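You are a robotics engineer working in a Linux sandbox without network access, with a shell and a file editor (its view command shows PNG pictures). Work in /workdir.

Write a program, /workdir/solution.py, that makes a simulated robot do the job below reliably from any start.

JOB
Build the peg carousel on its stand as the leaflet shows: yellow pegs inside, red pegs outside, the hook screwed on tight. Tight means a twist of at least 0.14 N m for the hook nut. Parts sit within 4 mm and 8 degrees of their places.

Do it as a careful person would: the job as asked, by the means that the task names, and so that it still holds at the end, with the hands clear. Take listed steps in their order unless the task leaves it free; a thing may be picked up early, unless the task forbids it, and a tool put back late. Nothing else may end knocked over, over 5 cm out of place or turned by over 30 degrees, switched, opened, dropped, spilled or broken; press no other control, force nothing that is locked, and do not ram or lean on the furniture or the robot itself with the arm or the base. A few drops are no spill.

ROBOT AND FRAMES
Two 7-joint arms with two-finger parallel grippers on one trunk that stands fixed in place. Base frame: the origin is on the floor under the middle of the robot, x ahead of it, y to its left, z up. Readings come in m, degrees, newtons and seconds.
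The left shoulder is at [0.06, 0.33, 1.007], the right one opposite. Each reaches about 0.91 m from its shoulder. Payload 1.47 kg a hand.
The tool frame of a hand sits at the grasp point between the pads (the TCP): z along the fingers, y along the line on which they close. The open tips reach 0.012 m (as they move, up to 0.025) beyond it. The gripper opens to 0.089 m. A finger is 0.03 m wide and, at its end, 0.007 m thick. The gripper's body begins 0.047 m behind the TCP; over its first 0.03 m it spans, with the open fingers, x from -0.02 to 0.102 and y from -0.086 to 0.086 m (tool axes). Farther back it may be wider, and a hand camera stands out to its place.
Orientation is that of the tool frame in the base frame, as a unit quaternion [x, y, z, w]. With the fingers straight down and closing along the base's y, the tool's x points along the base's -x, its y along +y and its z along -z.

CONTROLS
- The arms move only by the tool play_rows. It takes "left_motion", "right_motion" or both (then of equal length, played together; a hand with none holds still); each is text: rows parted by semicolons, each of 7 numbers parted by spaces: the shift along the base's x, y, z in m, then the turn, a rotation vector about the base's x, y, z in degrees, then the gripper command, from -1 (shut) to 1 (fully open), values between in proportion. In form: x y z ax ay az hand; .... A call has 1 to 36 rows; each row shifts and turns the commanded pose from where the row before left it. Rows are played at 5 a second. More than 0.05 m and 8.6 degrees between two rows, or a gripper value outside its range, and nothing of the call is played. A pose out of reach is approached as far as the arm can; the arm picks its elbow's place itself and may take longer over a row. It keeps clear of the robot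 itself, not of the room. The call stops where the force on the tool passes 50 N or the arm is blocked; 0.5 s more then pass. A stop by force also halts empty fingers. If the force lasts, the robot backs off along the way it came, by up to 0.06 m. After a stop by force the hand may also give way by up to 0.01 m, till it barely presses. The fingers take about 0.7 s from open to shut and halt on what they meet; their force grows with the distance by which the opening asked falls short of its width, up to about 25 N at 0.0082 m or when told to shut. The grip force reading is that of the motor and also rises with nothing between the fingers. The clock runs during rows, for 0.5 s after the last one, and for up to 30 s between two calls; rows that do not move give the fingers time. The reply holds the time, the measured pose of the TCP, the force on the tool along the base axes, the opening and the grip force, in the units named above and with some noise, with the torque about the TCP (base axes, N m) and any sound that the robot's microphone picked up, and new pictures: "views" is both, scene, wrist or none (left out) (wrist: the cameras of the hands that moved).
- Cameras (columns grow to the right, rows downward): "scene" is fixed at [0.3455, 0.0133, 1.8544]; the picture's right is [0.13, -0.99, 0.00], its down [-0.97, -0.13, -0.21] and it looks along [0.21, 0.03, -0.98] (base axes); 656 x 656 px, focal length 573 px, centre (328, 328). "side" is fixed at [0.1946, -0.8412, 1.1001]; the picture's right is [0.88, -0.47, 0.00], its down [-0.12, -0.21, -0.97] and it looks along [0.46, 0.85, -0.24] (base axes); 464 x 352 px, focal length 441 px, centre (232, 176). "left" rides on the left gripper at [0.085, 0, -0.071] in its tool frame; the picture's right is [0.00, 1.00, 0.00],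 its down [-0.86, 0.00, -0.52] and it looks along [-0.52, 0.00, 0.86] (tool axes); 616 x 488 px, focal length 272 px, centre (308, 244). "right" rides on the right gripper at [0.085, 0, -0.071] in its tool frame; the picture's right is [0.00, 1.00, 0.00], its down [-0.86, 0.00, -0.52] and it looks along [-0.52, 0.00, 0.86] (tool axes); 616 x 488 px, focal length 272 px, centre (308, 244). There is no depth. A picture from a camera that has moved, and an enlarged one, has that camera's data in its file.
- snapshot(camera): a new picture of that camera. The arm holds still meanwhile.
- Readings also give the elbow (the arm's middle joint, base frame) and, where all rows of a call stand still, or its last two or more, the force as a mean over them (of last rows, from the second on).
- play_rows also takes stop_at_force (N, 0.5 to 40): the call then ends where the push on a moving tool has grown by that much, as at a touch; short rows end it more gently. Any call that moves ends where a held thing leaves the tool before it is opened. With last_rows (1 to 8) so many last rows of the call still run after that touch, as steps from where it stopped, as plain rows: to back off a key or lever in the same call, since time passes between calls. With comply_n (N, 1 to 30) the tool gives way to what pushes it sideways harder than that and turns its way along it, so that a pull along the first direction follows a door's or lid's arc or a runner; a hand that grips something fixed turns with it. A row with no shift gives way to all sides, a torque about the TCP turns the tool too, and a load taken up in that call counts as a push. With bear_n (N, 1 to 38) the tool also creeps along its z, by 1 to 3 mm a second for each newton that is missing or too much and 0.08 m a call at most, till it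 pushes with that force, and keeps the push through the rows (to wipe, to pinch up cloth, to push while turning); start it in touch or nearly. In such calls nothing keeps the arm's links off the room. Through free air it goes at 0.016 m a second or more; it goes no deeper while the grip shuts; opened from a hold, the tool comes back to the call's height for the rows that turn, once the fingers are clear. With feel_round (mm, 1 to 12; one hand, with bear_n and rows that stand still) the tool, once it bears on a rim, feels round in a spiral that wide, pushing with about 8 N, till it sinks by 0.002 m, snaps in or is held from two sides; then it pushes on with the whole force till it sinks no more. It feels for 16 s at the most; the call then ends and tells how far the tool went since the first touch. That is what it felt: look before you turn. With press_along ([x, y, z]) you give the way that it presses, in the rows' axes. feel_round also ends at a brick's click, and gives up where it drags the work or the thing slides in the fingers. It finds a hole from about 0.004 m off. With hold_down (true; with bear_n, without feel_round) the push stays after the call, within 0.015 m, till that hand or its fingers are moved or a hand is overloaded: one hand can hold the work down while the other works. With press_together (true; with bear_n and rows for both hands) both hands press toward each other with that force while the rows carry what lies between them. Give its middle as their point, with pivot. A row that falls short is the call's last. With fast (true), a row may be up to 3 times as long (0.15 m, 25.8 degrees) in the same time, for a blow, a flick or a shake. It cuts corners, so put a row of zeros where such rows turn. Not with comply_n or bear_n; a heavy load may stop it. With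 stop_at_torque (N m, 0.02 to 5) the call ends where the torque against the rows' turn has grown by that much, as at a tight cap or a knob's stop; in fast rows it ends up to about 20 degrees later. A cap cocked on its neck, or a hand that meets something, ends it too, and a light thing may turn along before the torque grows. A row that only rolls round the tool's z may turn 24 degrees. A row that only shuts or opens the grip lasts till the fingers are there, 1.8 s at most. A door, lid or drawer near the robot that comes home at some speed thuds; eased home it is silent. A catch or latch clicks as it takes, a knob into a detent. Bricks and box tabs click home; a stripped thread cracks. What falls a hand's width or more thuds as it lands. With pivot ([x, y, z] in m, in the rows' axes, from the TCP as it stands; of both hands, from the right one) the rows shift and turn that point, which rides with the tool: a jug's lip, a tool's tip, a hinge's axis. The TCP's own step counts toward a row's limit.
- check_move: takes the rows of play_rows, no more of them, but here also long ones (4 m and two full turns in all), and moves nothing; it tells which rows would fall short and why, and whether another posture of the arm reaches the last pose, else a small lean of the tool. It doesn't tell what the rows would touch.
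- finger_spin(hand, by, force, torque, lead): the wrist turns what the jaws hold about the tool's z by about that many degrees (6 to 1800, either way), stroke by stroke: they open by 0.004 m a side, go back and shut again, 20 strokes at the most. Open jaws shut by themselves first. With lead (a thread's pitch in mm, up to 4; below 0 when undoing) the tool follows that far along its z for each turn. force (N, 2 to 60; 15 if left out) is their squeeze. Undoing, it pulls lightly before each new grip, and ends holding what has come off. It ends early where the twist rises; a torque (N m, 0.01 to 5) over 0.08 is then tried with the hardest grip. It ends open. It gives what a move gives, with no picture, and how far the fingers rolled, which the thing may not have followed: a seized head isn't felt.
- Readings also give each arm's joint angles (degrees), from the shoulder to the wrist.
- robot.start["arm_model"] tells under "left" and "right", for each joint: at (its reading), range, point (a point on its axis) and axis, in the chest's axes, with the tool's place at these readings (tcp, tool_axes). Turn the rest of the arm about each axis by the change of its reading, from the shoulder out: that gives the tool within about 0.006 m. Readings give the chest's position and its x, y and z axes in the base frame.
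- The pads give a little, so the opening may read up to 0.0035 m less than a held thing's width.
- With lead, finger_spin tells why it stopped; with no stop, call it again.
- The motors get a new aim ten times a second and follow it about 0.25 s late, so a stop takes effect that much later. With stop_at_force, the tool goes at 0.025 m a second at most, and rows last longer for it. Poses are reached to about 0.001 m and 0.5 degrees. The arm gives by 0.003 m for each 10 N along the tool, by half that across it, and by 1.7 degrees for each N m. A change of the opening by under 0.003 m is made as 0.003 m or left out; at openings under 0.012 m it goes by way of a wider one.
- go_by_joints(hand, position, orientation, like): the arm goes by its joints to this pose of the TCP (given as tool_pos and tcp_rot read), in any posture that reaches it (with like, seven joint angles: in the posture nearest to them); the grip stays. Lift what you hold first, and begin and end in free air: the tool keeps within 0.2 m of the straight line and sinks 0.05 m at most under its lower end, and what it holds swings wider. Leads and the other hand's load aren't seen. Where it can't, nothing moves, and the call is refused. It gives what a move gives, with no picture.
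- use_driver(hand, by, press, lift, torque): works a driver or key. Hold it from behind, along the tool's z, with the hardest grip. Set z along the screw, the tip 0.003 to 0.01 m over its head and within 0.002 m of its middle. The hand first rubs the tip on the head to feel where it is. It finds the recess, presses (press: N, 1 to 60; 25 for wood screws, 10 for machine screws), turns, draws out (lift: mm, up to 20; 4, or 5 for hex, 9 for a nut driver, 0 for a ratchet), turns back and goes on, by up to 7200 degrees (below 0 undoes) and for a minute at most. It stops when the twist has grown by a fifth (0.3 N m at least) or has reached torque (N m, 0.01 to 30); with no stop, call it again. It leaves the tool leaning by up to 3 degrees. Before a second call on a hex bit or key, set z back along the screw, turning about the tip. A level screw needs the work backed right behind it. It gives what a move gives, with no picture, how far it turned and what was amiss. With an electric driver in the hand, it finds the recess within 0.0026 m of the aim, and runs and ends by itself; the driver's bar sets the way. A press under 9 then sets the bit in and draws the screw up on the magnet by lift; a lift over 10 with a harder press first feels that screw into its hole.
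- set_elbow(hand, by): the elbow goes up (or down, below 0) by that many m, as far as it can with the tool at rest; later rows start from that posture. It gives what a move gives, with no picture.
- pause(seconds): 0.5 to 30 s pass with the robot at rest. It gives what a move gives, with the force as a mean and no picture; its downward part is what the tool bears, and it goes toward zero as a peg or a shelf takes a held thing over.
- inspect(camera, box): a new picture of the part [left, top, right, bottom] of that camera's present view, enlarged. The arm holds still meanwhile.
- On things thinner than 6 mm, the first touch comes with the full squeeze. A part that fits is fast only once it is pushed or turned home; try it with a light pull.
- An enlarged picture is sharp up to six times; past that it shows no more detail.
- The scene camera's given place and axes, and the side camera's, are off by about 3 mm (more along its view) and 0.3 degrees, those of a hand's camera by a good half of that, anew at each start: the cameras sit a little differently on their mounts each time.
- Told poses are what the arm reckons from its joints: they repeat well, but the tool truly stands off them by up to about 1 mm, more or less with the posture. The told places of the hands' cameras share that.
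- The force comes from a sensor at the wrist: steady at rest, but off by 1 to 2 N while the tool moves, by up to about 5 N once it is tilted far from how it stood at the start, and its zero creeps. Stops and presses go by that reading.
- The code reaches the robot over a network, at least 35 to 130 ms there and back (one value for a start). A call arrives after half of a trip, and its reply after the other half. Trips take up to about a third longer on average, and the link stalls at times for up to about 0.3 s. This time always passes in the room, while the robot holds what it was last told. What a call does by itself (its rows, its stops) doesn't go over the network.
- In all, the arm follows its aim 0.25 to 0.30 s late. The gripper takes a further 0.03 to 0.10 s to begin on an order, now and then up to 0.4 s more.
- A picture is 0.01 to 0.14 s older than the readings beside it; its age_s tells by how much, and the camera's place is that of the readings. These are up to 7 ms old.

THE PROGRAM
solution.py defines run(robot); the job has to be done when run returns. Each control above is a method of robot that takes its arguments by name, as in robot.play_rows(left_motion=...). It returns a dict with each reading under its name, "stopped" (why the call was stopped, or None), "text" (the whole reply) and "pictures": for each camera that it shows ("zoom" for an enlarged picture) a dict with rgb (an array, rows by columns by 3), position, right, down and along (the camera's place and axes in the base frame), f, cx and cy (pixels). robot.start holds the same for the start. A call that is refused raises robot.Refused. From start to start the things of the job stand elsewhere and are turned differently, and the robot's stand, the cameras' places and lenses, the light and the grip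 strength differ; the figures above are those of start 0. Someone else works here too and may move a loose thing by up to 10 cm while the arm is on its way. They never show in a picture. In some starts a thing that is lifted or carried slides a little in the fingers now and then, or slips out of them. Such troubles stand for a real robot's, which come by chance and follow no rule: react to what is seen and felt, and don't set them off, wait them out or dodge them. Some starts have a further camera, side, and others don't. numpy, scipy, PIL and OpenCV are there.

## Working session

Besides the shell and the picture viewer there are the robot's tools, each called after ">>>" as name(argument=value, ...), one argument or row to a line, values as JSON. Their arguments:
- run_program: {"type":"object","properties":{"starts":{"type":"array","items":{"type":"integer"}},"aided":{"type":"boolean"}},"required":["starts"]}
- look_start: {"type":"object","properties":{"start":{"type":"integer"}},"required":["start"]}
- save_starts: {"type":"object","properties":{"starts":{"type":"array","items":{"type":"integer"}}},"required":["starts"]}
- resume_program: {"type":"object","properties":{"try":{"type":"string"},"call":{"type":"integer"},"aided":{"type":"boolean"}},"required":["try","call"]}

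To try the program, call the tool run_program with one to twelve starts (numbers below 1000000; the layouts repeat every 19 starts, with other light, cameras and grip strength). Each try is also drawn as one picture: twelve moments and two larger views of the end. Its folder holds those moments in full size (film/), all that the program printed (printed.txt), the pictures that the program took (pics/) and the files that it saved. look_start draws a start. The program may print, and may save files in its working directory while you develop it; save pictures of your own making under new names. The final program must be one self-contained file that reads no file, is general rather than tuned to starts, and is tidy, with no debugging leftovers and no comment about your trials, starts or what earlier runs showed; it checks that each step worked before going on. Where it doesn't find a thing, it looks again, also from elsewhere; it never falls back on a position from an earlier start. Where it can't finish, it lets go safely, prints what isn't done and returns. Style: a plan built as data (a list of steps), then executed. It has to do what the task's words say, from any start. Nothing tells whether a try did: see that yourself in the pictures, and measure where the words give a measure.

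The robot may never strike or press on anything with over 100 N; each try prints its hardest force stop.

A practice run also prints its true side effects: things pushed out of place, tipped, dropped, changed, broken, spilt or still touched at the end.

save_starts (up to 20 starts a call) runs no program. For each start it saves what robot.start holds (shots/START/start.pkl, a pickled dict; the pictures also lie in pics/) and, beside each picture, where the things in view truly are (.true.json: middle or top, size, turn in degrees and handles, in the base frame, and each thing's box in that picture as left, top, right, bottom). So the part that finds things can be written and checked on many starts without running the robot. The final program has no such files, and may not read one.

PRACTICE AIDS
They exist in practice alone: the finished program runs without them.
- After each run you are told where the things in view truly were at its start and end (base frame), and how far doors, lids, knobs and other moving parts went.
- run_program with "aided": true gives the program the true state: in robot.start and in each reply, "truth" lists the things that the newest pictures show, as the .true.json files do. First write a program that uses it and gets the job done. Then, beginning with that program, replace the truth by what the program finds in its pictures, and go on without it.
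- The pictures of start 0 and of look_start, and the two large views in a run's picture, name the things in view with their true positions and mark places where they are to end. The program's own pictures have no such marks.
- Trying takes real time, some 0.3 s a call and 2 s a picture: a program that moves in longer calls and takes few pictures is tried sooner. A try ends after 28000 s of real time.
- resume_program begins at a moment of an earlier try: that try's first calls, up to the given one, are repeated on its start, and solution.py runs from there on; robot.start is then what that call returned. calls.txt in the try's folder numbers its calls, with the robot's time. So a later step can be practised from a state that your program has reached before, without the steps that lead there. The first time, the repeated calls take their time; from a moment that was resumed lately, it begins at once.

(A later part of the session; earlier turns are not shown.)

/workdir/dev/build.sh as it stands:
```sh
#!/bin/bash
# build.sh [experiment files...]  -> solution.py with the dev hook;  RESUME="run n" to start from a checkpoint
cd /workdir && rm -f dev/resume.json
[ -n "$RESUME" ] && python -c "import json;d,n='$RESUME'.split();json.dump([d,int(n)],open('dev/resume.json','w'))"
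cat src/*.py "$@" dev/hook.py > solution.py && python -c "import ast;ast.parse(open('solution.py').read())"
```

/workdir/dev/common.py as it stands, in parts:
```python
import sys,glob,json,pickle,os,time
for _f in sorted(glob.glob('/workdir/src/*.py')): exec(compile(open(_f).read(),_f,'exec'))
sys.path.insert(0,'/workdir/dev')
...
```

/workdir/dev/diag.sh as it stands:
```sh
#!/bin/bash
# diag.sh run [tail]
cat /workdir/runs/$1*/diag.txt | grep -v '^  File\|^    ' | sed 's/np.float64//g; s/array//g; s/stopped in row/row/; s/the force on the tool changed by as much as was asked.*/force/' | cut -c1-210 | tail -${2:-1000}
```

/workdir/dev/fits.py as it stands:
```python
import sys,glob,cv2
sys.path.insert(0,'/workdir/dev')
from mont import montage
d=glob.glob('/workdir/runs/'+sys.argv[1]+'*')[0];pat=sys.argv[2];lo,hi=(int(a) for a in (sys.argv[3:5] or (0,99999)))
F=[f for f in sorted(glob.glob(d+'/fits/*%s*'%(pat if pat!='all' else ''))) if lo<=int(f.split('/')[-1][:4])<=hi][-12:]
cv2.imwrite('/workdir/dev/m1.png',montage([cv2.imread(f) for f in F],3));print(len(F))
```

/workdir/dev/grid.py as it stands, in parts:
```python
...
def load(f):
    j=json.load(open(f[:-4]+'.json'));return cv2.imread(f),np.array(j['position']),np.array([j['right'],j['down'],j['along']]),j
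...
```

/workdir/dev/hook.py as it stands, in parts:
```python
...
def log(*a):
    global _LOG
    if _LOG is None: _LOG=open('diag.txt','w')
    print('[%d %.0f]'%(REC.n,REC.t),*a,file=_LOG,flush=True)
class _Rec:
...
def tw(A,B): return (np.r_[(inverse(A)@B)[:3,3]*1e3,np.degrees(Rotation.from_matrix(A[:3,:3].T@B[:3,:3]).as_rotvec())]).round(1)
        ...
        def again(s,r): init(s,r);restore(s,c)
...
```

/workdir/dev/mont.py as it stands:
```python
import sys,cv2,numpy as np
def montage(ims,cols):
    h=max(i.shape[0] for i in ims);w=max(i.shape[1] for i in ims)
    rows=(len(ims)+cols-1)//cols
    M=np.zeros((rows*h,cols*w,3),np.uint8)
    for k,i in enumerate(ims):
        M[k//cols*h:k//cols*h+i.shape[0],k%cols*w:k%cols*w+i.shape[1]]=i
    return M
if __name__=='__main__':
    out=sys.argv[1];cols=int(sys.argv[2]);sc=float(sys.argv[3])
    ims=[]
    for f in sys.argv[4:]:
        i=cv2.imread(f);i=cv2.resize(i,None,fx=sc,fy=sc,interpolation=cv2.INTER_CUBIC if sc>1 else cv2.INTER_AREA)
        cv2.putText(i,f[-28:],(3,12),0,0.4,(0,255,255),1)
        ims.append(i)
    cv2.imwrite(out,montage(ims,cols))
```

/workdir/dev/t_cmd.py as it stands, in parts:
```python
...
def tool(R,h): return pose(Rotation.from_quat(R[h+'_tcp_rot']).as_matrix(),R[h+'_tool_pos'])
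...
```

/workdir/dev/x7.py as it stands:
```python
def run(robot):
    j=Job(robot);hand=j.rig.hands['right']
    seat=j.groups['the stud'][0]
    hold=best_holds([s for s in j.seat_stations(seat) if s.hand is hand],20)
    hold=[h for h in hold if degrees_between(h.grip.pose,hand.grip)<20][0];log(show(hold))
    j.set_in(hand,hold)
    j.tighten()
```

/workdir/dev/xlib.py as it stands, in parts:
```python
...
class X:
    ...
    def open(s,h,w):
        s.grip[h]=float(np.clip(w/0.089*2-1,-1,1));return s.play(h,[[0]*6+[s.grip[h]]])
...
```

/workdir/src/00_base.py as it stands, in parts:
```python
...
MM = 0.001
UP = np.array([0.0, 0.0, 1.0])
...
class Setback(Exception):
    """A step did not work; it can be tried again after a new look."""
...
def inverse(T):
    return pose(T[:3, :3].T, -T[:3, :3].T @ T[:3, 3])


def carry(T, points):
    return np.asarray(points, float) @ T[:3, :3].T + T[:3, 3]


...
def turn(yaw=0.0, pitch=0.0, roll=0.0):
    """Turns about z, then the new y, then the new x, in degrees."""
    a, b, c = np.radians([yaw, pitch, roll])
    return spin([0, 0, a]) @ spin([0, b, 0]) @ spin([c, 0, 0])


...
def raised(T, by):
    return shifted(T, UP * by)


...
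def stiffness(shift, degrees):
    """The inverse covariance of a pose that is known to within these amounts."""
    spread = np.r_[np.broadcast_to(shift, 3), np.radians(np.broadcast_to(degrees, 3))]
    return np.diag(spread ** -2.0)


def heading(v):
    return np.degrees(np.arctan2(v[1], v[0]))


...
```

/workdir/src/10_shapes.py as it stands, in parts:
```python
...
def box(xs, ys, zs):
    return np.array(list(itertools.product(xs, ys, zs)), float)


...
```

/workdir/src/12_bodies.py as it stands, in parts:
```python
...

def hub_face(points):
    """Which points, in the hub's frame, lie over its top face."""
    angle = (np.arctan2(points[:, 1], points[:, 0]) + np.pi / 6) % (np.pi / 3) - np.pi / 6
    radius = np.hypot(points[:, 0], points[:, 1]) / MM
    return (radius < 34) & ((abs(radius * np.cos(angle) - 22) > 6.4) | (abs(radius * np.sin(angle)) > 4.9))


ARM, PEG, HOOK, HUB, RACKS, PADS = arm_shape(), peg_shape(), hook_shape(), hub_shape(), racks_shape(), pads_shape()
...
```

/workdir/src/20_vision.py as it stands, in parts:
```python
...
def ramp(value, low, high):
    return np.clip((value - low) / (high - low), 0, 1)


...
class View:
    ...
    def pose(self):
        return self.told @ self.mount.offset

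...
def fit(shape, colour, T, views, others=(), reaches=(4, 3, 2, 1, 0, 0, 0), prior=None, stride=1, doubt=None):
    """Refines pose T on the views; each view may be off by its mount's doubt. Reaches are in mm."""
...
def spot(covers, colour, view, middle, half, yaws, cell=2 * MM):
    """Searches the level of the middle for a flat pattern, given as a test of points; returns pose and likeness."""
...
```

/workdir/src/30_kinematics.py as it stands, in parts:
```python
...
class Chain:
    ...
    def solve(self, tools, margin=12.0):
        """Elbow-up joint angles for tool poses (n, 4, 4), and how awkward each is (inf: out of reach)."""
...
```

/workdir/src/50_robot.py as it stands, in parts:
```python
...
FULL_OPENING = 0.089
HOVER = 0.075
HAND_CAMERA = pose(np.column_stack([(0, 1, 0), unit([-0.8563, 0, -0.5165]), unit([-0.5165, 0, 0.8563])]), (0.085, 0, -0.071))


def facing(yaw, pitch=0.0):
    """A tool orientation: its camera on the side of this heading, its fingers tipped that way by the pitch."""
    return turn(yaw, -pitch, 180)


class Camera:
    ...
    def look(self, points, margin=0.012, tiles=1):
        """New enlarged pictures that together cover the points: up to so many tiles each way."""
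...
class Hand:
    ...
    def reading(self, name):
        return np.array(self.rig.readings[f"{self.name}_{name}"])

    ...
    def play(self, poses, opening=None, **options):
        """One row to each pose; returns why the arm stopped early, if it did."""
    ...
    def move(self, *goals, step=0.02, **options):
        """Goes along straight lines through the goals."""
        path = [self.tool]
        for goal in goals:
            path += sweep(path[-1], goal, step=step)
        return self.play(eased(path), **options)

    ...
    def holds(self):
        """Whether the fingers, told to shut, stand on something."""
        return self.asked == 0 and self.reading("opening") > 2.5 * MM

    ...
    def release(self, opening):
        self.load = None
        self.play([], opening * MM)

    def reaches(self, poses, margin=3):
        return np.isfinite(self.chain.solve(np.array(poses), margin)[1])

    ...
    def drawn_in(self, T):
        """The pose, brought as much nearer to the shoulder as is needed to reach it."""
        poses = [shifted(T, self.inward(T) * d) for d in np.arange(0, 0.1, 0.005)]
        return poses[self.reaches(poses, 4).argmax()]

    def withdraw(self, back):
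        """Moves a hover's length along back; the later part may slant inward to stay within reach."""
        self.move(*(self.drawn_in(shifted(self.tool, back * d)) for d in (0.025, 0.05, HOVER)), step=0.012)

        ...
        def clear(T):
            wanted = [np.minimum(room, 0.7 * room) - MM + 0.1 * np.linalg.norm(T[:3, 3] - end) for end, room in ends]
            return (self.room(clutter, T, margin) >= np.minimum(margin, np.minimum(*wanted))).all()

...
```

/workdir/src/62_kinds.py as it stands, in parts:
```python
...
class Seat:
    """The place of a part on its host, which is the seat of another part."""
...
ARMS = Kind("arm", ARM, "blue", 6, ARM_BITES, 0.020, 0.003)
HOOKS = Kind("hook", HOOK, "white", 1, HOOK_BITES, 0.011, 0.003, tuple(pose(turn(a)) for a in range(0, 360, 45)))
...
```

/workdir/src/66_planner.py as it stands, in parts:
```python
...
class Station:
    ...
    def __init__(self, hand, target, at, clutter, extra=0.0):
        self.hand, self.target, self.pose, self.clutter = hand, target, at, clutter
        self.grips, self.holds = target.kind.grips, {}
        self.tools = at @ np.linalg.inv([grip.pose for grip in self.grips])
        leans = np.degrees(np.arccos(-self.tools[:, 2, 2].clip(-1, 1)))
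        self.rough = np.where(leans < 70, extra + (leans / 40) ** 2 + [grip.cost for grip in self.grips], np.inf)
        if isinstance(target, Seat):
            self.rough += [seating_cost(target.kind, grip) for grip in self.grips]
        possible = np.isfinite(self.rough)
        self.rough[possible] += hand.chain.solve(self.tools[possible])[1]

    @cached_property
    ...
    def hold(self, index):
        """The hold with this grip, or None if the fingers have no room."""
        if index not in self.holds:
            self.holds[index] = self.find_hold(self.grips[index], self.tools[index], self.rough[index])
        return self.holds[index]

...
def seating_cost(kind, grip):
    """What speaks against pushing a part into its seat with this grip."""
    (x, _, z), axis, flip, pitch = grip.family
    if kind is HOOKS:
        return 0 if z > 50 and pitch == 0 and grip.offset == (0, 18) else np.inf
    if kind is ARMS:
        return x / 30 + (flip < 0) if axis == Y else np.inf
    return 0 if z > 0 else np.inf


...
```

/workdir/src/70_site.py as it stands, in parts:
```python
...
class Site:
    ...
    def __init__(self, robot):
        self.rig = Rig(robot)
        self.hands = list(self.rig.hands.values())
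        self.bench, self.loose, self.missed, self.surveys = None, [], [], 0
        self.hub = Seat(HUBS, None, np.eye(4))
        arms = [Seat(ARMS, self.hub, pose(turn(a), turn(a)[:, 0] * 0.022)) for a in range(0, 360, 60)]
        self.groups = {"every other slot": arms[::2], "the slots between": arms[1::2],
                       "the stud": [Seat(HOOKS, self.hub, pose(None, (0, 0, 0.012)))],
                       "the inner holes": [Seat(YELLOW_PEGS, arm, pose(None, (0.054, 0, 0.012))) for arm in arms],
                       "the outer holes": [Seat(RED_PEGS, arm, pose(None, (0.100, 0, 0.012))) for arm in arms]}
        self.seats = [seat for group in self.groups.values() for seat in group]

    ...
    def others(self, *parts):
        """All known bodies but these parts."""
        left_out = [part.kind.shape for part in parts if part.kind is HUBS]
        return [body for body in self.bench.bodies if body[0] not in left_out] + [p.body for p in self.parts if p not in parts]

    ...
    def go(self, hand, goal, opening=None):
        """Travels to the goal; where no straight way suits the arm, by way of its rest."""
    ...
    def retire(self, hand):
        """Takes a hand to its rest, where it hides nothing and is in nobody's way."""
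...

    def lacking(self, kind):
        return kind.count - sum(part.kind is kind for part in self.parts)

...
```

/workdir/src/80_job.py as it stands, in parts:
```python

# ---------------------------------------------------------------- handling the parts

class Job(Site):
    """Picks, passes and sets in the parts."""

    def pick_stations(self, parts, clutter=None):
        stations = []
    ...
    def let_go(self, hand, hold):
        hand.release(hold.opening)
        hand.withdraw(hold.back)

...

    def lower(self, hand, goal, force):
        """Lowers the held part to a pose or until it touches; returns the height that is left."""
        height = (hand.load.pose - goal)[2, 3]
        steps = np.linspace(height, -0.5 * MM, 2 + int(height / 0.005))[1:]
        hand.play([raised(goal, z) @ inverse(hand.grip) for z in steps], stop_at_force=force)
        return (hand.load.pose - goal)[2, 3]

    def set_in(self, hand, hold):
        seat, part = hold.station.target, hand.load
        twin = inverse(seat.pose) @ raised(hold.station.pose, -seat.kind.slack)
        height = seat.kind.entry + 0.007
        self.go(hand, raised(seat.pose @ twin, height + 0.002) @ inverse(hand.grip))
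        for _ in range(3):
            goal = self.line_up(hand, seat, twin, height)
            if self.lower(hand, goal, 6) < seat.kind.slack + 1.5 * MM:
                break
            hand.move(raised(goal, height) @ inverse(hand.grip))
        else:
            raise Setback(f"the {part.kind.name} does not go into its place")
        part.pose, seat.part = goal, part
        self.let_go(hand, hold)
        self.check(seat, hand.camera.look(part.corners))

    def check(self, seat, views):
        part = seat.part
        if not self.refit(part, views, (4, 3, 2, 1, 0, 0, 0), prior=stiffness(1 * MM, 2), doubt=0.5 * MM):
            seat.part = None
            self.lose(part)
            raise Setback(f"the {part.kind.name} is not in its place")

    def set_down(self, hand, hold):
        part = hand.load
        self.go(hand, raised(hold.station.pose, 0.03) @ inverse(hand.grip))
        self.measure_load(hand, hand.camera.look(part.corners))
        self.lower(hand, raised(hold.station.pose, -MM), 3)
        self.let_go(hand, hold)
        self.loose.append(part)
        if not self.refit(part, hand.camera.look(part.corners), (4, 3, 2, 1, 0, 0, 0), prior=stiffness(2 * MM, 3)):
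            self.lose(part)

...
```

```bash
cd /workdir && rm -rf runs/022_start0 && git init -q 2>/dev/null; cat > dev/sub.py <<'E'
import glob,atexit,sys
_pending={}
def sub(f,a,b):
    """replace a by b in whichever src file holds it; nothing is written unless done() is reached"""
    fs=[x for x in (glob.glob('/workdir/src/*.py') if '/' not in f else [f])]
    hits=[x for x in fs if a in _pending.get(x,open(x).read())]
    if len(hits)>1: hits=[x for x in hits if '/src/'+f in x]
    assert len(hits)==1,('FILES',hits,a[:80])
    s=_pending.get(hits[0],open(hits[0]).read()); assert s.count(a)==1,('COUNT',s.count(a),a[:80]); _pending[hits[0]]=s.replace(a,b)
def done():
    for f,s in _pending.items(): open(f,'w').write(s)
    print('edited',[f.split('/')[-1] for f in _pending]);_pending.clear()
E
python - <<'E'
exec(open('dev/sub.py').read())
sub('10','''def hub_face(points):
    """Which points, in the hub's frame, lie over its top face."""
    angle = (np.arctan2(points[:, 1], points[:, 0]) + np.pi / 6) % (np.pi / 3) - np.pi / 6
    radius = np.hypot(points[:, 0], points[:, 1]) / MM
    return (radius < 34) & ((abs(radius * np.cos(angle) - 22) > 6.4) | (abs(radius * np.sin(angle)) > 4.9))
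''','''def by_nearest_slot(points):
    """For points in the hub's frame: how many mm out along the nearest slot's line, and how many beside it."""
    angle = (np.arctan2(points[:, 1], points[:, 0]) + np.pi / 6) % (np.pi / 3) - np.pi / 6
    return np.hypot(points[:, 0], points[:, 1]) / MM * (np.cos(angle), abs(np.sin(angle)))


def hub_face(points):
    out, beside = by_nearest_slot(points)
    return (np.hypot(out, beside) < 34) & ((abs(out - 22) > 6.4) | (beside > 4.9))


def spokes(points):
    out, beside = by_nearest_slot(points)
    return (out > 30) & (out < 133) & (beside < 7)
''')
sub('66','''        self.rough[possible] += hand.chain.solve(self.tools[possible])[1]
''','''        joints, awkward = hand.chain.solve(self.tools[possible])
        self.rough[possible] += awkward
        if isinstance(target, Seat) and target.kind is HOOKS:
            self.rough[possible] += ramp(joints[:, 6], 25 - ROLL, 85 - ROLL) * 3
''')
sub('50','HOVER = 0.075\n','HOVER = 0.075\nROLL = 135\n')
sub('66','''        return 0 if z > 50 and pitch == 0 and grip.offset == (0, 18) else np.inf
''','''        return 0 if z > 50 and pitch == 0 and grip.offset == (0, 18) else np.inf
''')
sub('70','''    def lacking(self, kind):
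''','''    def turn_carousel(self, degrees):
        """Notes that the carousel has turned within its play on the stand."""
        axis = pose(None, self.bench.hub[:3, 3])
        for seat in (self.hub, *self.seats):
            if seat.part:
                seat.part.pose = axis @ pose(turn(degrees)) @ inverse(axis) @ seat.part.pose

    def sight_arms(self, views, loads=(), rise=MM):
        """Follows the carousel's turn and measures its arms anew; returns the fits that the views bear out."""
        arms, hub = [seat.part for seat in self.arm_seats if seat.part], self.hub.part.pose
        if len(arms) > 2 and rise <= MM:
            yaws = heading(hub[:, 0]) + np.arange(-12, 12.1, 1)
            found, likeness = spot((spokes, (0.14, 0.14)), "blue", views[0], hub[:3, 3] + UP * 0.009, (0.004, 0.004), yaws)
            log("   spokes", likeness, heading(found[:3, 0] @ hub[:3, :3]), found[:3, 3] - hub[:3, 3])
            self.turn_carousel(heading(found[:3, 0] @ hub[:3, :3]) * (likeness > 0.2))
        fits = {arm: fit(ARM, "blue", arm.pose, views, self.others(arm) + list(loads), (4, 3, 2, 1, 0, 0, 0),
                         stiffness((MM, MM, rise), (0.5, 1, 1.5)), doubt=0.1 * MM) for arm in arms}
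        log("   arms", [(round(f.score, 2), f.expected) for f in fits.values()])
        return {arm: found for arm, found in fits.items() if found.score > 0.5 and found.expected > 50}

    def lacking(self, kind):
''')
sub('70','''        arms = [Seat(ARMS, self.hub, pose(turn(a), turn(a)[:, 0] * 0.022)) for a in range(0, 360, 60)]
''','''        self.arm_seats = arms = [Seat(ARMS, self.hub, pose(turn(a), turn(a)[:, 0] * 0.022)) for a in range(0, 360, 60)]
''')
sub('80','''    def lower(self, hand, goal, force):
        """Lowers the held part to a pose or until it touches; returns the height that is left."""
        height = (hand.load.pose - goal)[2, 3]
        steps = np.linspace(height, -0.5 * MM, 2 + int(height / 0.005))[1:]
        hand.play([raised(goal, z) @ inverse(hand.grip) for z in steps], stop_at_force=force)
        return (hand.load.pose - goal)[2, 3]
''','''    def lower(self, hand, goal, down_to=-0.5 * MM, step=1.5 * MM):
        """Lowers the held part toward a pose until it touches; returns the height that is left."""
        height = (hand.load.pose - goal)[2, 3]
        steps = np.linspace(height, down_to, 2 + int(abs(height - down_to) / step))[1:]
        hand.play([raised(goal, z) @ inverse(hand.grip) for z in steps], stop_at_force=3.5)
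        return (hand.load.pose - goal)[2, 3]
''')
sub('80','''            if self.lower(hand, goal, 6) < seat.kind.slack + 1.5 * MM:
                break
            hand.move(raised(goal, height) @ inverse(hand.grip))
''','''            if (self.start_thread if seat.kind is HOOKS else self.insert)(hand, seat, goal):
                break
''')
sub('80','''        part.pose, seat.part = goal, part
        self.let_go(hand, hold)
''','''        seat.part = part
        self.let_go(hand, hold)
''')
sub('80','''    def set_in(self, hand, hold):
''','''    def insert(self, hand, seat, goal):
        """Lowers the part into its seat; if it does not go in, takes it up again. Tells whether it went in."""
        start = hand.tool
        if self.lower(hand, goal, step=2 * MM) < seat.kind.slack + 1.5 * MM:
            hand.load.pose = goal
            return True
        hand.move(start)
        return False

    def start_thread(self, hand, seat, goal):
        """Turns the hook onto the stud and tries it with a light pull; tells whether it holds."""
        hook, start = hand.load, hand.tool
        touch = raised(goal, self.lower(hand, goal, 5 * MM, step=1.2 * MM))
        angles = np.arange(0, ROLL - hand.reading("joint angles")[6], 7.5)
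        path = [touch @ pose(turn(-angle)) @ inverse(hand.grip) for angle in angles]
        hand.play(path[:np.append(hand.reaches(path, 0), False).argmin()], bear_n=3, stop_at_torque=0.15)
        if self.comes_along(hand):
            return True
        hand.move(raised(hand.tool, (start - hand.tool)[2, 3]))
        self.go(hand, start)
        return False

    def comes_along(self, hand):
        """Whether the carousel rises with the hook when that is lifted a little; if so, it is set back."""
        around = carry(self.hub.part.pose, box((-90, 90), (-90, 90), [12]) * MM)
        low, before = hand.tool, self.sight_arms(hand.camera.look(around), [hand.load.body])
        for arm, found in before.items():
            arm.pose = found.pose
        for _ in range(4):
            if (hand.tool - low)[2, 3] < 3 * MM:
                hand.play([raised(hand.tool, d * MM) for d in (1, 2, 3)])
        lift, after = (hand.tool - low)[2, 3], self.sight_arms(hand.camera.look(around), [hand.load.body], 5 * MM)
        rises = [(after[arm].pose - arm.pose)[2, 3] for arm in before if arm in after]
        log("   rises", np.round(rises, 4), lift)
        if rises and np.median(rises) < lift / 2:
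            return False
        self.lower(hand, low @ hand.grip, -MM, step=1.2 * MM)
        return True

    def tighten(self):
        """Screws the hook down by its ring, half a turn at a time, until it takes the full twist."""
        seat = self.groups["the stud"][0]
        hook, nominal = seat.part, next(grip for grip in HOOKS.grips if seating_cost(HOOKS, grip) == 0)
        above = pose(facing(0), hook.pose[:3, 3] + UP * inverse(nominal.pose)[2, 3])
        hand = min(self.hands, key=lambda hand: hand.chain.solve(above[None], 0)[1][0])
        base = hand.chain.solve(above[None], 0)[0][0, 6]

        def at(roll):
            return pose(facing(base - roll), hook.pose[:3, 3] + UP * inverse(nominal.pose)[2, 3])

        def ring_roll(least):
            return (base - heading(hook.pose[:, 0]) - least) % 180 + least

        self.retire(hand.other)
        self.go(hand, hand.drawn_in(raised(at(ring_roll(-ROLL)), 0.03)), RING_PLAY * MM)
        self.check(seat, hand.camera.look(hook.corners))
        hook.pose = pose(turn(heading(hook.pose[:, 0])), hook.pose[:3, 3])
        roll = ring_roll(hand.reading("joint angles")[6] - 90)
        hand.move(hand.drawn_in(raised(at(roll), 0.02)), at(roll), step=0.012, stop_at_force=8)
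        for _ in range(20):
            zero = hand.reading("torque")[2]
            hand.play([], 0.0)
            if not 5 * MM < hand.reading("opening") < 11 * MM:
                raise Setback("the fingers have missed the hook's ring")
            tight = self.stroke(hand, at, roll, zero)
            turned = (base - heading(hand.tool[:, 0]) - roll + 20) % 360 - 20
            log("   stroke", round(roll), round(turned), hand.reading("contact_force"), hand.reading("torque"))
            hook.pose = raised(hook.pose, -PITCH * turned / 360) @ pose(turn(-turned))
            hand.release(RING_PLAY)
            if tight:
                break
            roll += turned - 180
            hand.play([at(angle) for angle in np.linspace(roll + 180, roll, 10)] + [at(roll)])
        hand.withdraw(UP)
        self.check(seat, hand.camera.look(hook.corners))
        log("   hook", tw(seat.pose, hook.pose))
        if not tight or (hook.pose - seat.pose)[2, 3] > 4 * MM:
            raise Setback("the hook does not come down tight")

    def stroke(self, hand, at, roll, zero):
        """Turns the gripped hook from this roll of the wrist as far as it goes; tells whether it came tight."""
        first, last = roll, STROKE_END

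        def threaded(angle):
            return raised(at(angle), -PITCH * (angle - first) / 360)

        while roll < last - 10:
            angles = np.linspace(roll, last, 2 + int((last - roll) / 7.6))[1:]
            if not hand.play([threaded(angle) for angle in angles], stop_at_torque=0.1):
                return False
            roll += (heading(at(roll)[:, 0]) - heading(hand.tool[:, 0]) + 20) % 360 - 20
            for _ in range(10):
                roll += 1
                hand.play([hand.tool @ pose(turn(1))])
                log("   twist", hand.reading("torque")[2] - zero)
                if hand.reading("torque")[2] - zero > TWIST:
                    return True
        return False

    def set_in(self, hand, hold):
''')
sub('80','''# ---------------------------------------------------------------- handling the parts

''','''# ---------------------------------------------------------------- handling the parts

PITCH, TWIST, RING_PLAY, STROKE_END = 1.5 * MM, 0.25, 62, 110


''')
sub('80',"self.lower(hand, raised(hold.station.pose, -MM), 3)","self.lower(hand, hold.station.pose, -1.5 * MM, step=3 * MM)")
done()
E
RESUME="011_start0 218" dev/build.sh dev/x7.py && echo built
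```

```text
edited ['12_bodies.py', '66_planner.py', '50_robot.py', '70_site.py', '80_job.py']
built
```

>>> resume_program(
  try="011_start0",
  call=218,
)

```text
start 0: the program ran to its end; ended at 577 s after 64 calls; force stops 0; side effects: none; picture: runs/023_start0/film.png
truly, at the start (base frame, m): carousel arm middle [0.788, 0.211, 0.756], turned 65.0 degrees; hanging peg middle [0.485, -0.372, 0.77], turned -31.0 degrees; hanging peg middle [0.663, -0.309, 0.779], turned 42.0 degrees; carousel arm middle [0.531, 0.239, 0.754], turned 161.0 degrees; hanging peg middle [0.718, -0.161, 0.779], turned -52.0 degrees; hanging peg middle [0.737, -0.261, 0.779], turned 159.0 degrees; carousel arm middle [0.712, 0.311, 0.771], turned 6.0 degrees; hanging peg middle [0.62, -0.43, 0.779], turned -54.0 degrees; hanging peg middle [0.523, -0.034, 0.779], turned 48.0 degrees; carousel arm middle [0.675, 0.258, 0.768], turned 0.0 degrees; hanging peg middle [0.58, -0.419, 0.779], turned -84.0 degrees; hanging peg middle [0.542, -0.294, 0.779], turned 74.0 degrees; carousel arm middle [0.613, 0.421, 0.756], turned 172.0 degrees; hanging peg middle [0.732, -0.113, 0.779], turned 92.0 degrees; hanging peg middle [0.744, -0.329, 0.779], turned -150.0 degrees; carousel arm middle [0.626, 0.107, 0.756], turned 12.0 degrees
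truly, at the end (base frame, m): carousel arm middle [0.613, -0.042, 0.815], turned -154.0 degrees; hanging peg middle [0.485, -0.372, 0.77], turned -31.0 degrees; hanging peg middle [0.663, -0.309, 0.779], turned 42.0 degrees; carousel arm middle [0.619, 0.032, 0.815], turned 146.0 degrees; hanging peg middle [0.718, -0.161, 0.779], turned -52.0 degrees; hanging peg middle [0.737, -0.261, 0.779], turned 159.0 degrees; carousel arm middle [0.674, -0.084, 0.815], turned -94.0 degrees; hanging peg middle [0.62, -0.43, 0.779], turned -54.0 degrees; hanging peg middle [0.523, -0.034, 0.779], turned 48.0 degrees; carousel arm middle [0.686, 0.064, 0.815], turned 86.0 degrees; hanging peg middle [0.58, -0.419, 0.779], turned -84.0 degrees; hanging peg middle [0.542, -0.294, 0.779], turned 74.0 degrees; carousel arm middle [0.742, -0.052, 0.815], turned -34.0 degrees; hanging peg middle [0.732, -0.113, 0.779], turned 92.0 degrees; hanging peg middle [0.744, -0.329, 0.779], turned -150.0 degrees; carousel arm middle [0.747, 0.023, 0.815], turned 26.0 degrees
real 392 s, cpu 10 s, calls 283
```

```bash
cd /workdir && ls runs | tail -1; dev/diag.sh $(ls runs | tail -1); python dev/fits.py $(ls runs | tail -1 | cut -c1-3) all 200 400
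```

```text
023_start0
[219 413] r [0, 0, 57] ax1 f-1 p0 op14 lean0 c0.6
[221 427]    in hand 0.84 [-1.4 -0.4 -0.4  0.1 -1.4  0.1]
[224 430]    lined up 0.83 [-0.6  1.4 -0.4  0.   0.   0. ] left [-0.6  0.4 17.3  0.2 -0.2 -0. ]
[225 433]    stop: row 11 (right hand): force
[225 433]    lowered, left 10.4 [-0.2  0.3  0.3] [-0.06 -0.07 -0.01]
[227 441]    spokes 0.6579346 -2.9999999999999996 [ 0.    -0.002  0.009]
[227 441]    arms [(0.96, 196), (0.0, 0), (0.96, 186), (0.97, 167), (0.82, 136), (0.96, 219)]
[230 444]    arms [(0.95, 197), (0.0, 0), (0.92, 194), (0.97, 161), (0.75, 136), (0.95, 217)]
[230 444]    rises [0.0051 0.005  0.0043 0.0059 0.005 ] 0.005699999999999927
[231 446]    lowered, left -0.0 [-0.2 -0.8  1.3] [ 0.    0.03 -0.02]
[234 450]    refit hook 0.91 125 [-0.3 -0.1  0.2  0.4  0.7  0. ]
[234 450] CK 233 set in
[234 450] tighten
[236 457]    refit hook 0.94 145 [-0.3 -0.3 -0.2 -0.3 -1.2 -0.1]
[239 466]    stroke -60 170 [-0.4  1.5  0.1] [0.11 0.05 0.  ]
[243 476]    stroke -70 180 [-1.   3.2  0.4] [0.13 0.04 0.02]
[247 487]    stroke -70 180 [-0.2  2.7  0. ] [ 0.14  0.15 -0.01]
[251 498]    stroke -70 181 [-0.5  2.5  0.1] [0.13 0.03 0.02]
[255 509]    stroke -70 180 [-0.5  2.9  0.4] [0.22 0.06 0.03]
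[259 520]    stroke -70 180 [-0.4  2.9  2.4] [0.17 0.06 0.01]
[263 531]    stroke -70 180 [-0.1  2.3  2.5] [0.04 0.04 0.  ]
[267 542]    stroke -70 180 [ 0.   2.9 -0.2] [ 0.23 -0.06  0.02]
[271 552]    stroke -69 180 [-2.3  2.   0.4] [0.12 0.24 0.03]
[275 563]    stroke -70 180 [-1.1  2.6  0.2] [0.19 0.05 0.03]
[279 573]    stop: row 21 (right hand): the torque grew by the amount asked; the commanded pose is now the measured one
[280 574]    twist 0.3
[280 574]    stroke -70 143 [0.  0.7 0.2] [-0.08 -0.01  0.29]
[283 577]    refit hook 0.95 126 [-0.3 -0.5  1.4 -0.4 -0.6  1.8]
[283 577]    hook [ -0.1  -1.1   1.6   0.3  -0.8 110.3]
[283 577] CK 282 tighten
5
```

```bash
cd /workdir && ls && wc -l src/*.py dev/*.py dev/*.sh && cat dev/build.sh && cat dev/hook.py
```

```text
dev
pics
runs
shots
solution.py
src
start0
   125 src/00_base.py
   149 src/10_shapes.py
    58 src/12_bodies.py
   307 src/20_vision.py
    76 src/30_kinematics.py
    55 src/40_clutter.py
   232 src/50_robot.py
    39 src/60_bench.py
    99 src/62_kinds.py
   160 src/64_survey.py
   209 src/66_planner.py
   190 src/70_site.py
   317 src/80_job.py
    40 dev/common.py
    53 dev/dimfit.py
    17 dev/dims0.py
    19 dev/dims1.py
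    13 dev/dims2.py
     6 dev/fits.py
    20 dev/grid.py
    98 dev/hook.py
    17 dev/kin0.py
    16 dev/mont.py
    24 dev/ortho_all.py
    12 dev/sub.py
    50 dev/t_cal.py
    13 dev/t_cal2.py
    18 dev/t_cmd.py
    13 dev/t_dbg.py
     9 dev/t_dbg2.py
    12 dev/t_dbg3.py
     5 dev/t_hook.py
    11 dev/t_hookdim.py
    16 dev/t_hub.py
    11 dev/t_kin.py
    21 dev/t_plan.py
     8 dev/t_plan2.py
    32 dev/x1.py
    17 dev/x10.py
    19 dev/x2.py
    28 dev/x3.py
    25 dev/x4.py
     5 dev/x5.py
    13 dev/x6.py
     7 dev/x7.py
    30 dev/x8.py
    13 dev/x9.py
    64 dev/xlib.py
     5 dev/build.sh
     3 dev/diag.sh
  2799 total
#!/bin/bash
# build.sh [experiment files...]  -> solution.py with the dev hook;  RESUME="run n" to start from a checkpoint
cd /workdir && rm -f dev/resume.json
[ -n "$RESUME" ] && python -c "import json;d,n='$RESUME'.split();json.dump([d,int(n)],open('dev/resume.json','w'))"
cat src/*.py "$@" dev/hook.py > solution.py && python -c "import ast;ast.parse(open('solution.py').read())"


# ======== dev only
import pickle as _pk, time as _tm, sys as _sys, os as _os, json as _js, traceback as _tb
np.set_printoptions(precision=4,suppress=True,linewidth=170)
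_LOG=None
def log(*a):
    global _LOG
    if _LOG is None: _LOG=open('diag.txt','w')
    print('[%d %.0f]'%(REC.n,REC.t),*a,file=_LOG,flush=True)
class _Rec:
    def __init__(s,r,start,n):
        s.r=r;s.start=start;s.Refused=r.Refused;s.f=open('log.pk','wb');s.n=n;s.t=0;s.t0=_tm.time();s.w('start',{},start)
    def w(s,name,k,rep):
        rep={a:b for a,b in rep.items() if a!='truth'};s.t=rep.get('t',s.t)
        if name!='start' and 'pictures' in rep: rep['pictures']={c:dict(p,rgb=cv2.imencode('.jpg',p['rgb'],[1,97,cv2.IMWRITE_JPEG_SAMPLING_FACTOR,cv2.IMWRITE_JPEG_SAMPLING_FACTOR_444])[1]) for c,p in rep['pictures'].items()}
        _pk.dump((s.n,name,k,rep,_tm.time()-s.t0),s.f);s.f.flush();s.n+=1
    def __getattr__(s,name):
        def f(**k):
            try: rep=getattr(s.r,name)(**k)
            except s.Refused as e: log('REFUSED',name,e);raise
            s.w(name,k,rep)
            if rep.get('stopped'): log('   stop:',str(rep['stopped'])[:150])
            snd=[l for l in rep.get('text','').split('\n') if 'sound' in l.lower() or 'heard' in l.lower()]
            if snd: log('   sound:',snd)
            return rep
        return f
def ypr(T): return np.round(Rotation.from_matrix(T[:3,:3]).as_euler('ZYX',degrees=True),1)
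def tw(A,B): return (np.r_[(inverse(A)@B)[:3,3]*1e3,np.degrees(Rotation.from_matrix(A[:3,:3].T@B[:3,:3]).as_rotvec())]).round(1)
def show(h): return '%s %s ax%s f%d p%d op%d lean%.0f c%.1f'%(h.hand.name[0],np.round(h.grip.family[0]).astype(int).tolist(),np.argmax(np.abs(h.grip.family[1])),h.grip.family[2],h.grip.family[3],h.opening-h.grip.width,lean(-(h.station.pose@inverse(h.grip.pose))[:3,2]),h.cost)
def _cams(j): return [j.rig.scene]+[h.camera for h in j.hands]
def _pt(p): return p and (p.kind.name,p.pose,p.score)
def save(j,tag):
    _os.makedirs('ck',exist_ok=True)
    _pk.dump(dict(hub=j.bench.hub,mat=j.bench.mat,mounts=[(c.mount.offset,c.mount.grey) for c in _cams(j)],loose=[_pt(p) for p in j.loose],seats=[_pt(s.part) for s in j.seats],
        hands=[(h.asked,_pt(h.load),h.grip) for h in j.hands],missed=j.missed,tag=tag,extra={k:v for k,v in vars(j).items() if isinstance(v,(int,float,bool))}),open('ck/%d.pk'%(REC.n-1),'wb'));log('CK',REC.n-1,tag)
def restore(j,c):
    K={k.name:k for k in KINDS};P=lambda t:t and Part(K[t[0]],*t[1:])
    j.bench=Bench(c['hub'],c['mat']);j.hub.part=Part(HUBS,c['hub']);j.loose=[P(t) for t in c['loose']];j.missed=c['missed'];vars(j).update(c['extra'])
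    for s,t in zip(j.seats,c['seats']): s.part=P(t)
    for cam,(o,g) in zip(_cams(j),c['mounts']): cam.mount.offset,cam.mount.grey=o,g
    for h,(a,p,g) in zip(j.hands,c['hands']): h.asked,h.load,h.grip=a,P(p),g
def _wrap(cls,name,before=None,after=None):
    f=getattr(cls,name,None)
    if f is None: return
    def g(s,*a,**k):
        x=before(s,*a) if before else None
        try: r=f(s,*a,**k)
        except Setback as e:
            if not hasattr(e,'seen'): e.seen=1;log('SETBACK in',name,':',e)
            raise
        if after: after(s,x,r,*a)
        return r
    setattr(cls,name,g)
_fit=fit;_FITS=[];_NF=[0]
def fit(*a,**k):
    f=_fit(*a,**k);_FITS[:]=_FITS[-3:]+[(a[0],f,a[4] if len(a)>4 else k.get('others',()))];return f
def shot(tag,n=1):
    _os.makedirs('fits',exist_ok=True);items=_FITS[-n:]
    for v in dict.fromkeys(s.view for _,f,_ in items for s in f.sightings):
        im=v.rgb[...,::-1].astype('u1').copy()
        for shape,f,others in items:
            for s in f.sightings:
                if s.view is v:
                    w,nn,o=visible_edges(shape,s.pose,v,others,1)
                    for p,k in zip(v.project(w)[0],o): cv2.circle(im,tuple(((p-.5)*16).astype(int)),12,(0,255,0) if k else (255,0,255),-1,cv2.LINE_AA,4)
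        cv2.putText(im,'%d %s '%(REC.n-1,tag)+' '.join('%.2f'%f.score for _,f,_ in items),(5,18),0,.6,(255,255,255),2)
        _NF[0]+=1;cv2.imwrite('fits/%04d_%s_%d.jpg'%(REC.n-1,tag,_NF[0]),im);break
def _refit(s,x,r,part,views,*a):
    if len(views)<3: log('   refit',part.kind.name,'%.2f'%part.score,_FITS[-1][1].expected,tw(x,_FITS[-1][1].pose));shot('refit')
def _instrument():
    _wrap(Job,'find_bench',None,lambda s,x,r:(log('bench',s.bench.hub[:3,3],ypr(s.bench.hub),(s.bench.mat-s.bench.hub)[:3,3]),save(s,'bench')))
    _wrap(Job,'survey',None,lambda s,x,r,*a:(log('survey',*[k.name+str(sorted(round(p.score*100) for p in s.loose if p.kind is k)) for k in KINDS]),save(s,'survey')))
    _wrap(Job,'look_around',lambda s,p:log('   look around',p.round(3)))
    _wrap(Job,'plan',lambda s,*a:_tm.time(),lambda s,x,r,*a:log('plan',r and (r.pick.station.target.kind.name,r.pick.station.pose[:3,3].round(3),ypr(r.pick.station.pose).round(),show(r.pick),'->',round(heading((r.place.station.pose-s.bench.hub)[:3,3])),show(r.place),[round(q.cost,1) for q in r.passes]),'%.1fs'%(_tm.time()-x)))
    _wrap(Job,'park',lambda s,p,*a:log('park',p.kind.name,p.pose[:3,3].round(3)),lambda s,x,r,*a:save(s,'parked %s'%r))
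    _wrap(Job,'refit',lambda s,p,*a:p.pose,_refit)
    _wrap(Job,'close_in',None,lambda s,x,r,h,*a:log('   seized %.1f'%(h.reading('opening')*1e3),h.reading('contact_force'),h.reading('grasp_force')))
    _wrap(Job,'pick');_wrap(Job,'go');_wrap(Job,'set_down')
    _wrap(Job,'hand_over',lambda s,*a:log('  pass'),lambda s,x,r,*a:save(s,'passed'))
    _wrap(Job,'measure_load',lambda s,h,v:h.grip,lambda s,x,r,h,v:(log('   in hand %.2f'%h.load.score,(twist_between(x,h.grip)*[1e3,1e3,1e3,57,57,57]).round(1)),shot('hand')))
    _wrap(Job,'line_up',lambda s,h,seat,twin,*a:seat.pose@twin,lambda s,x,r,h,*a:(log('   lined up %.2f'%_FITS[-1][1].score,tw(x,r),'left',tw(r,h.load.pose)),shot('line',2)))
    _wrap(Job,'lower',lambda s,h,*a:h.reading('contact_force'),lambda s,x,r,h,*a:log('   lowered, left %.1f'%(r*1e3),(h.reading('contact_force')-x).round(1),h.reading('torque')))
    _wrap(Job,'set_in',None,lambda s,x,r,*a:save(s,'set in'))
    for n in ('screw_on','tighten','recover','inspect_all'): _wrap(Job,n,lambda s,*a,n=n:log(n),lambda s,x,r,*a,n=n:save(s,n))
_run=run
def run(robot):
    global REC
    _instrument();start,n=robot.start,0
    if _os.path.exists('/workdir/dev/resume.json'):
        d,n=_js.load(open('/workdir/dev/resume.json'));first=_pk.load(open('/workdir/runs/%s/log.pk'%d,'rb'))[3]
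        start={**first,**{k:v for k,v in robot.start.items() if k!='pictures'}};c=_pk.load(open('/workdir/runs/%s/ck/%d.pk'%(d,n),'rb'));init=Job.__init__
        def again(s,r): init(s,r);restore(s,c)
        Job.__init__=again
    REC=_Rec(robot,start,n)
    try: _run(REC)
    except Exception: log(_tb.format_exc());raise
    finally: print('real %.0f s, cpu %.0f s, calls %d'%(_tm.time()-REC.t0,_tm.process_time(),REC.n))
```

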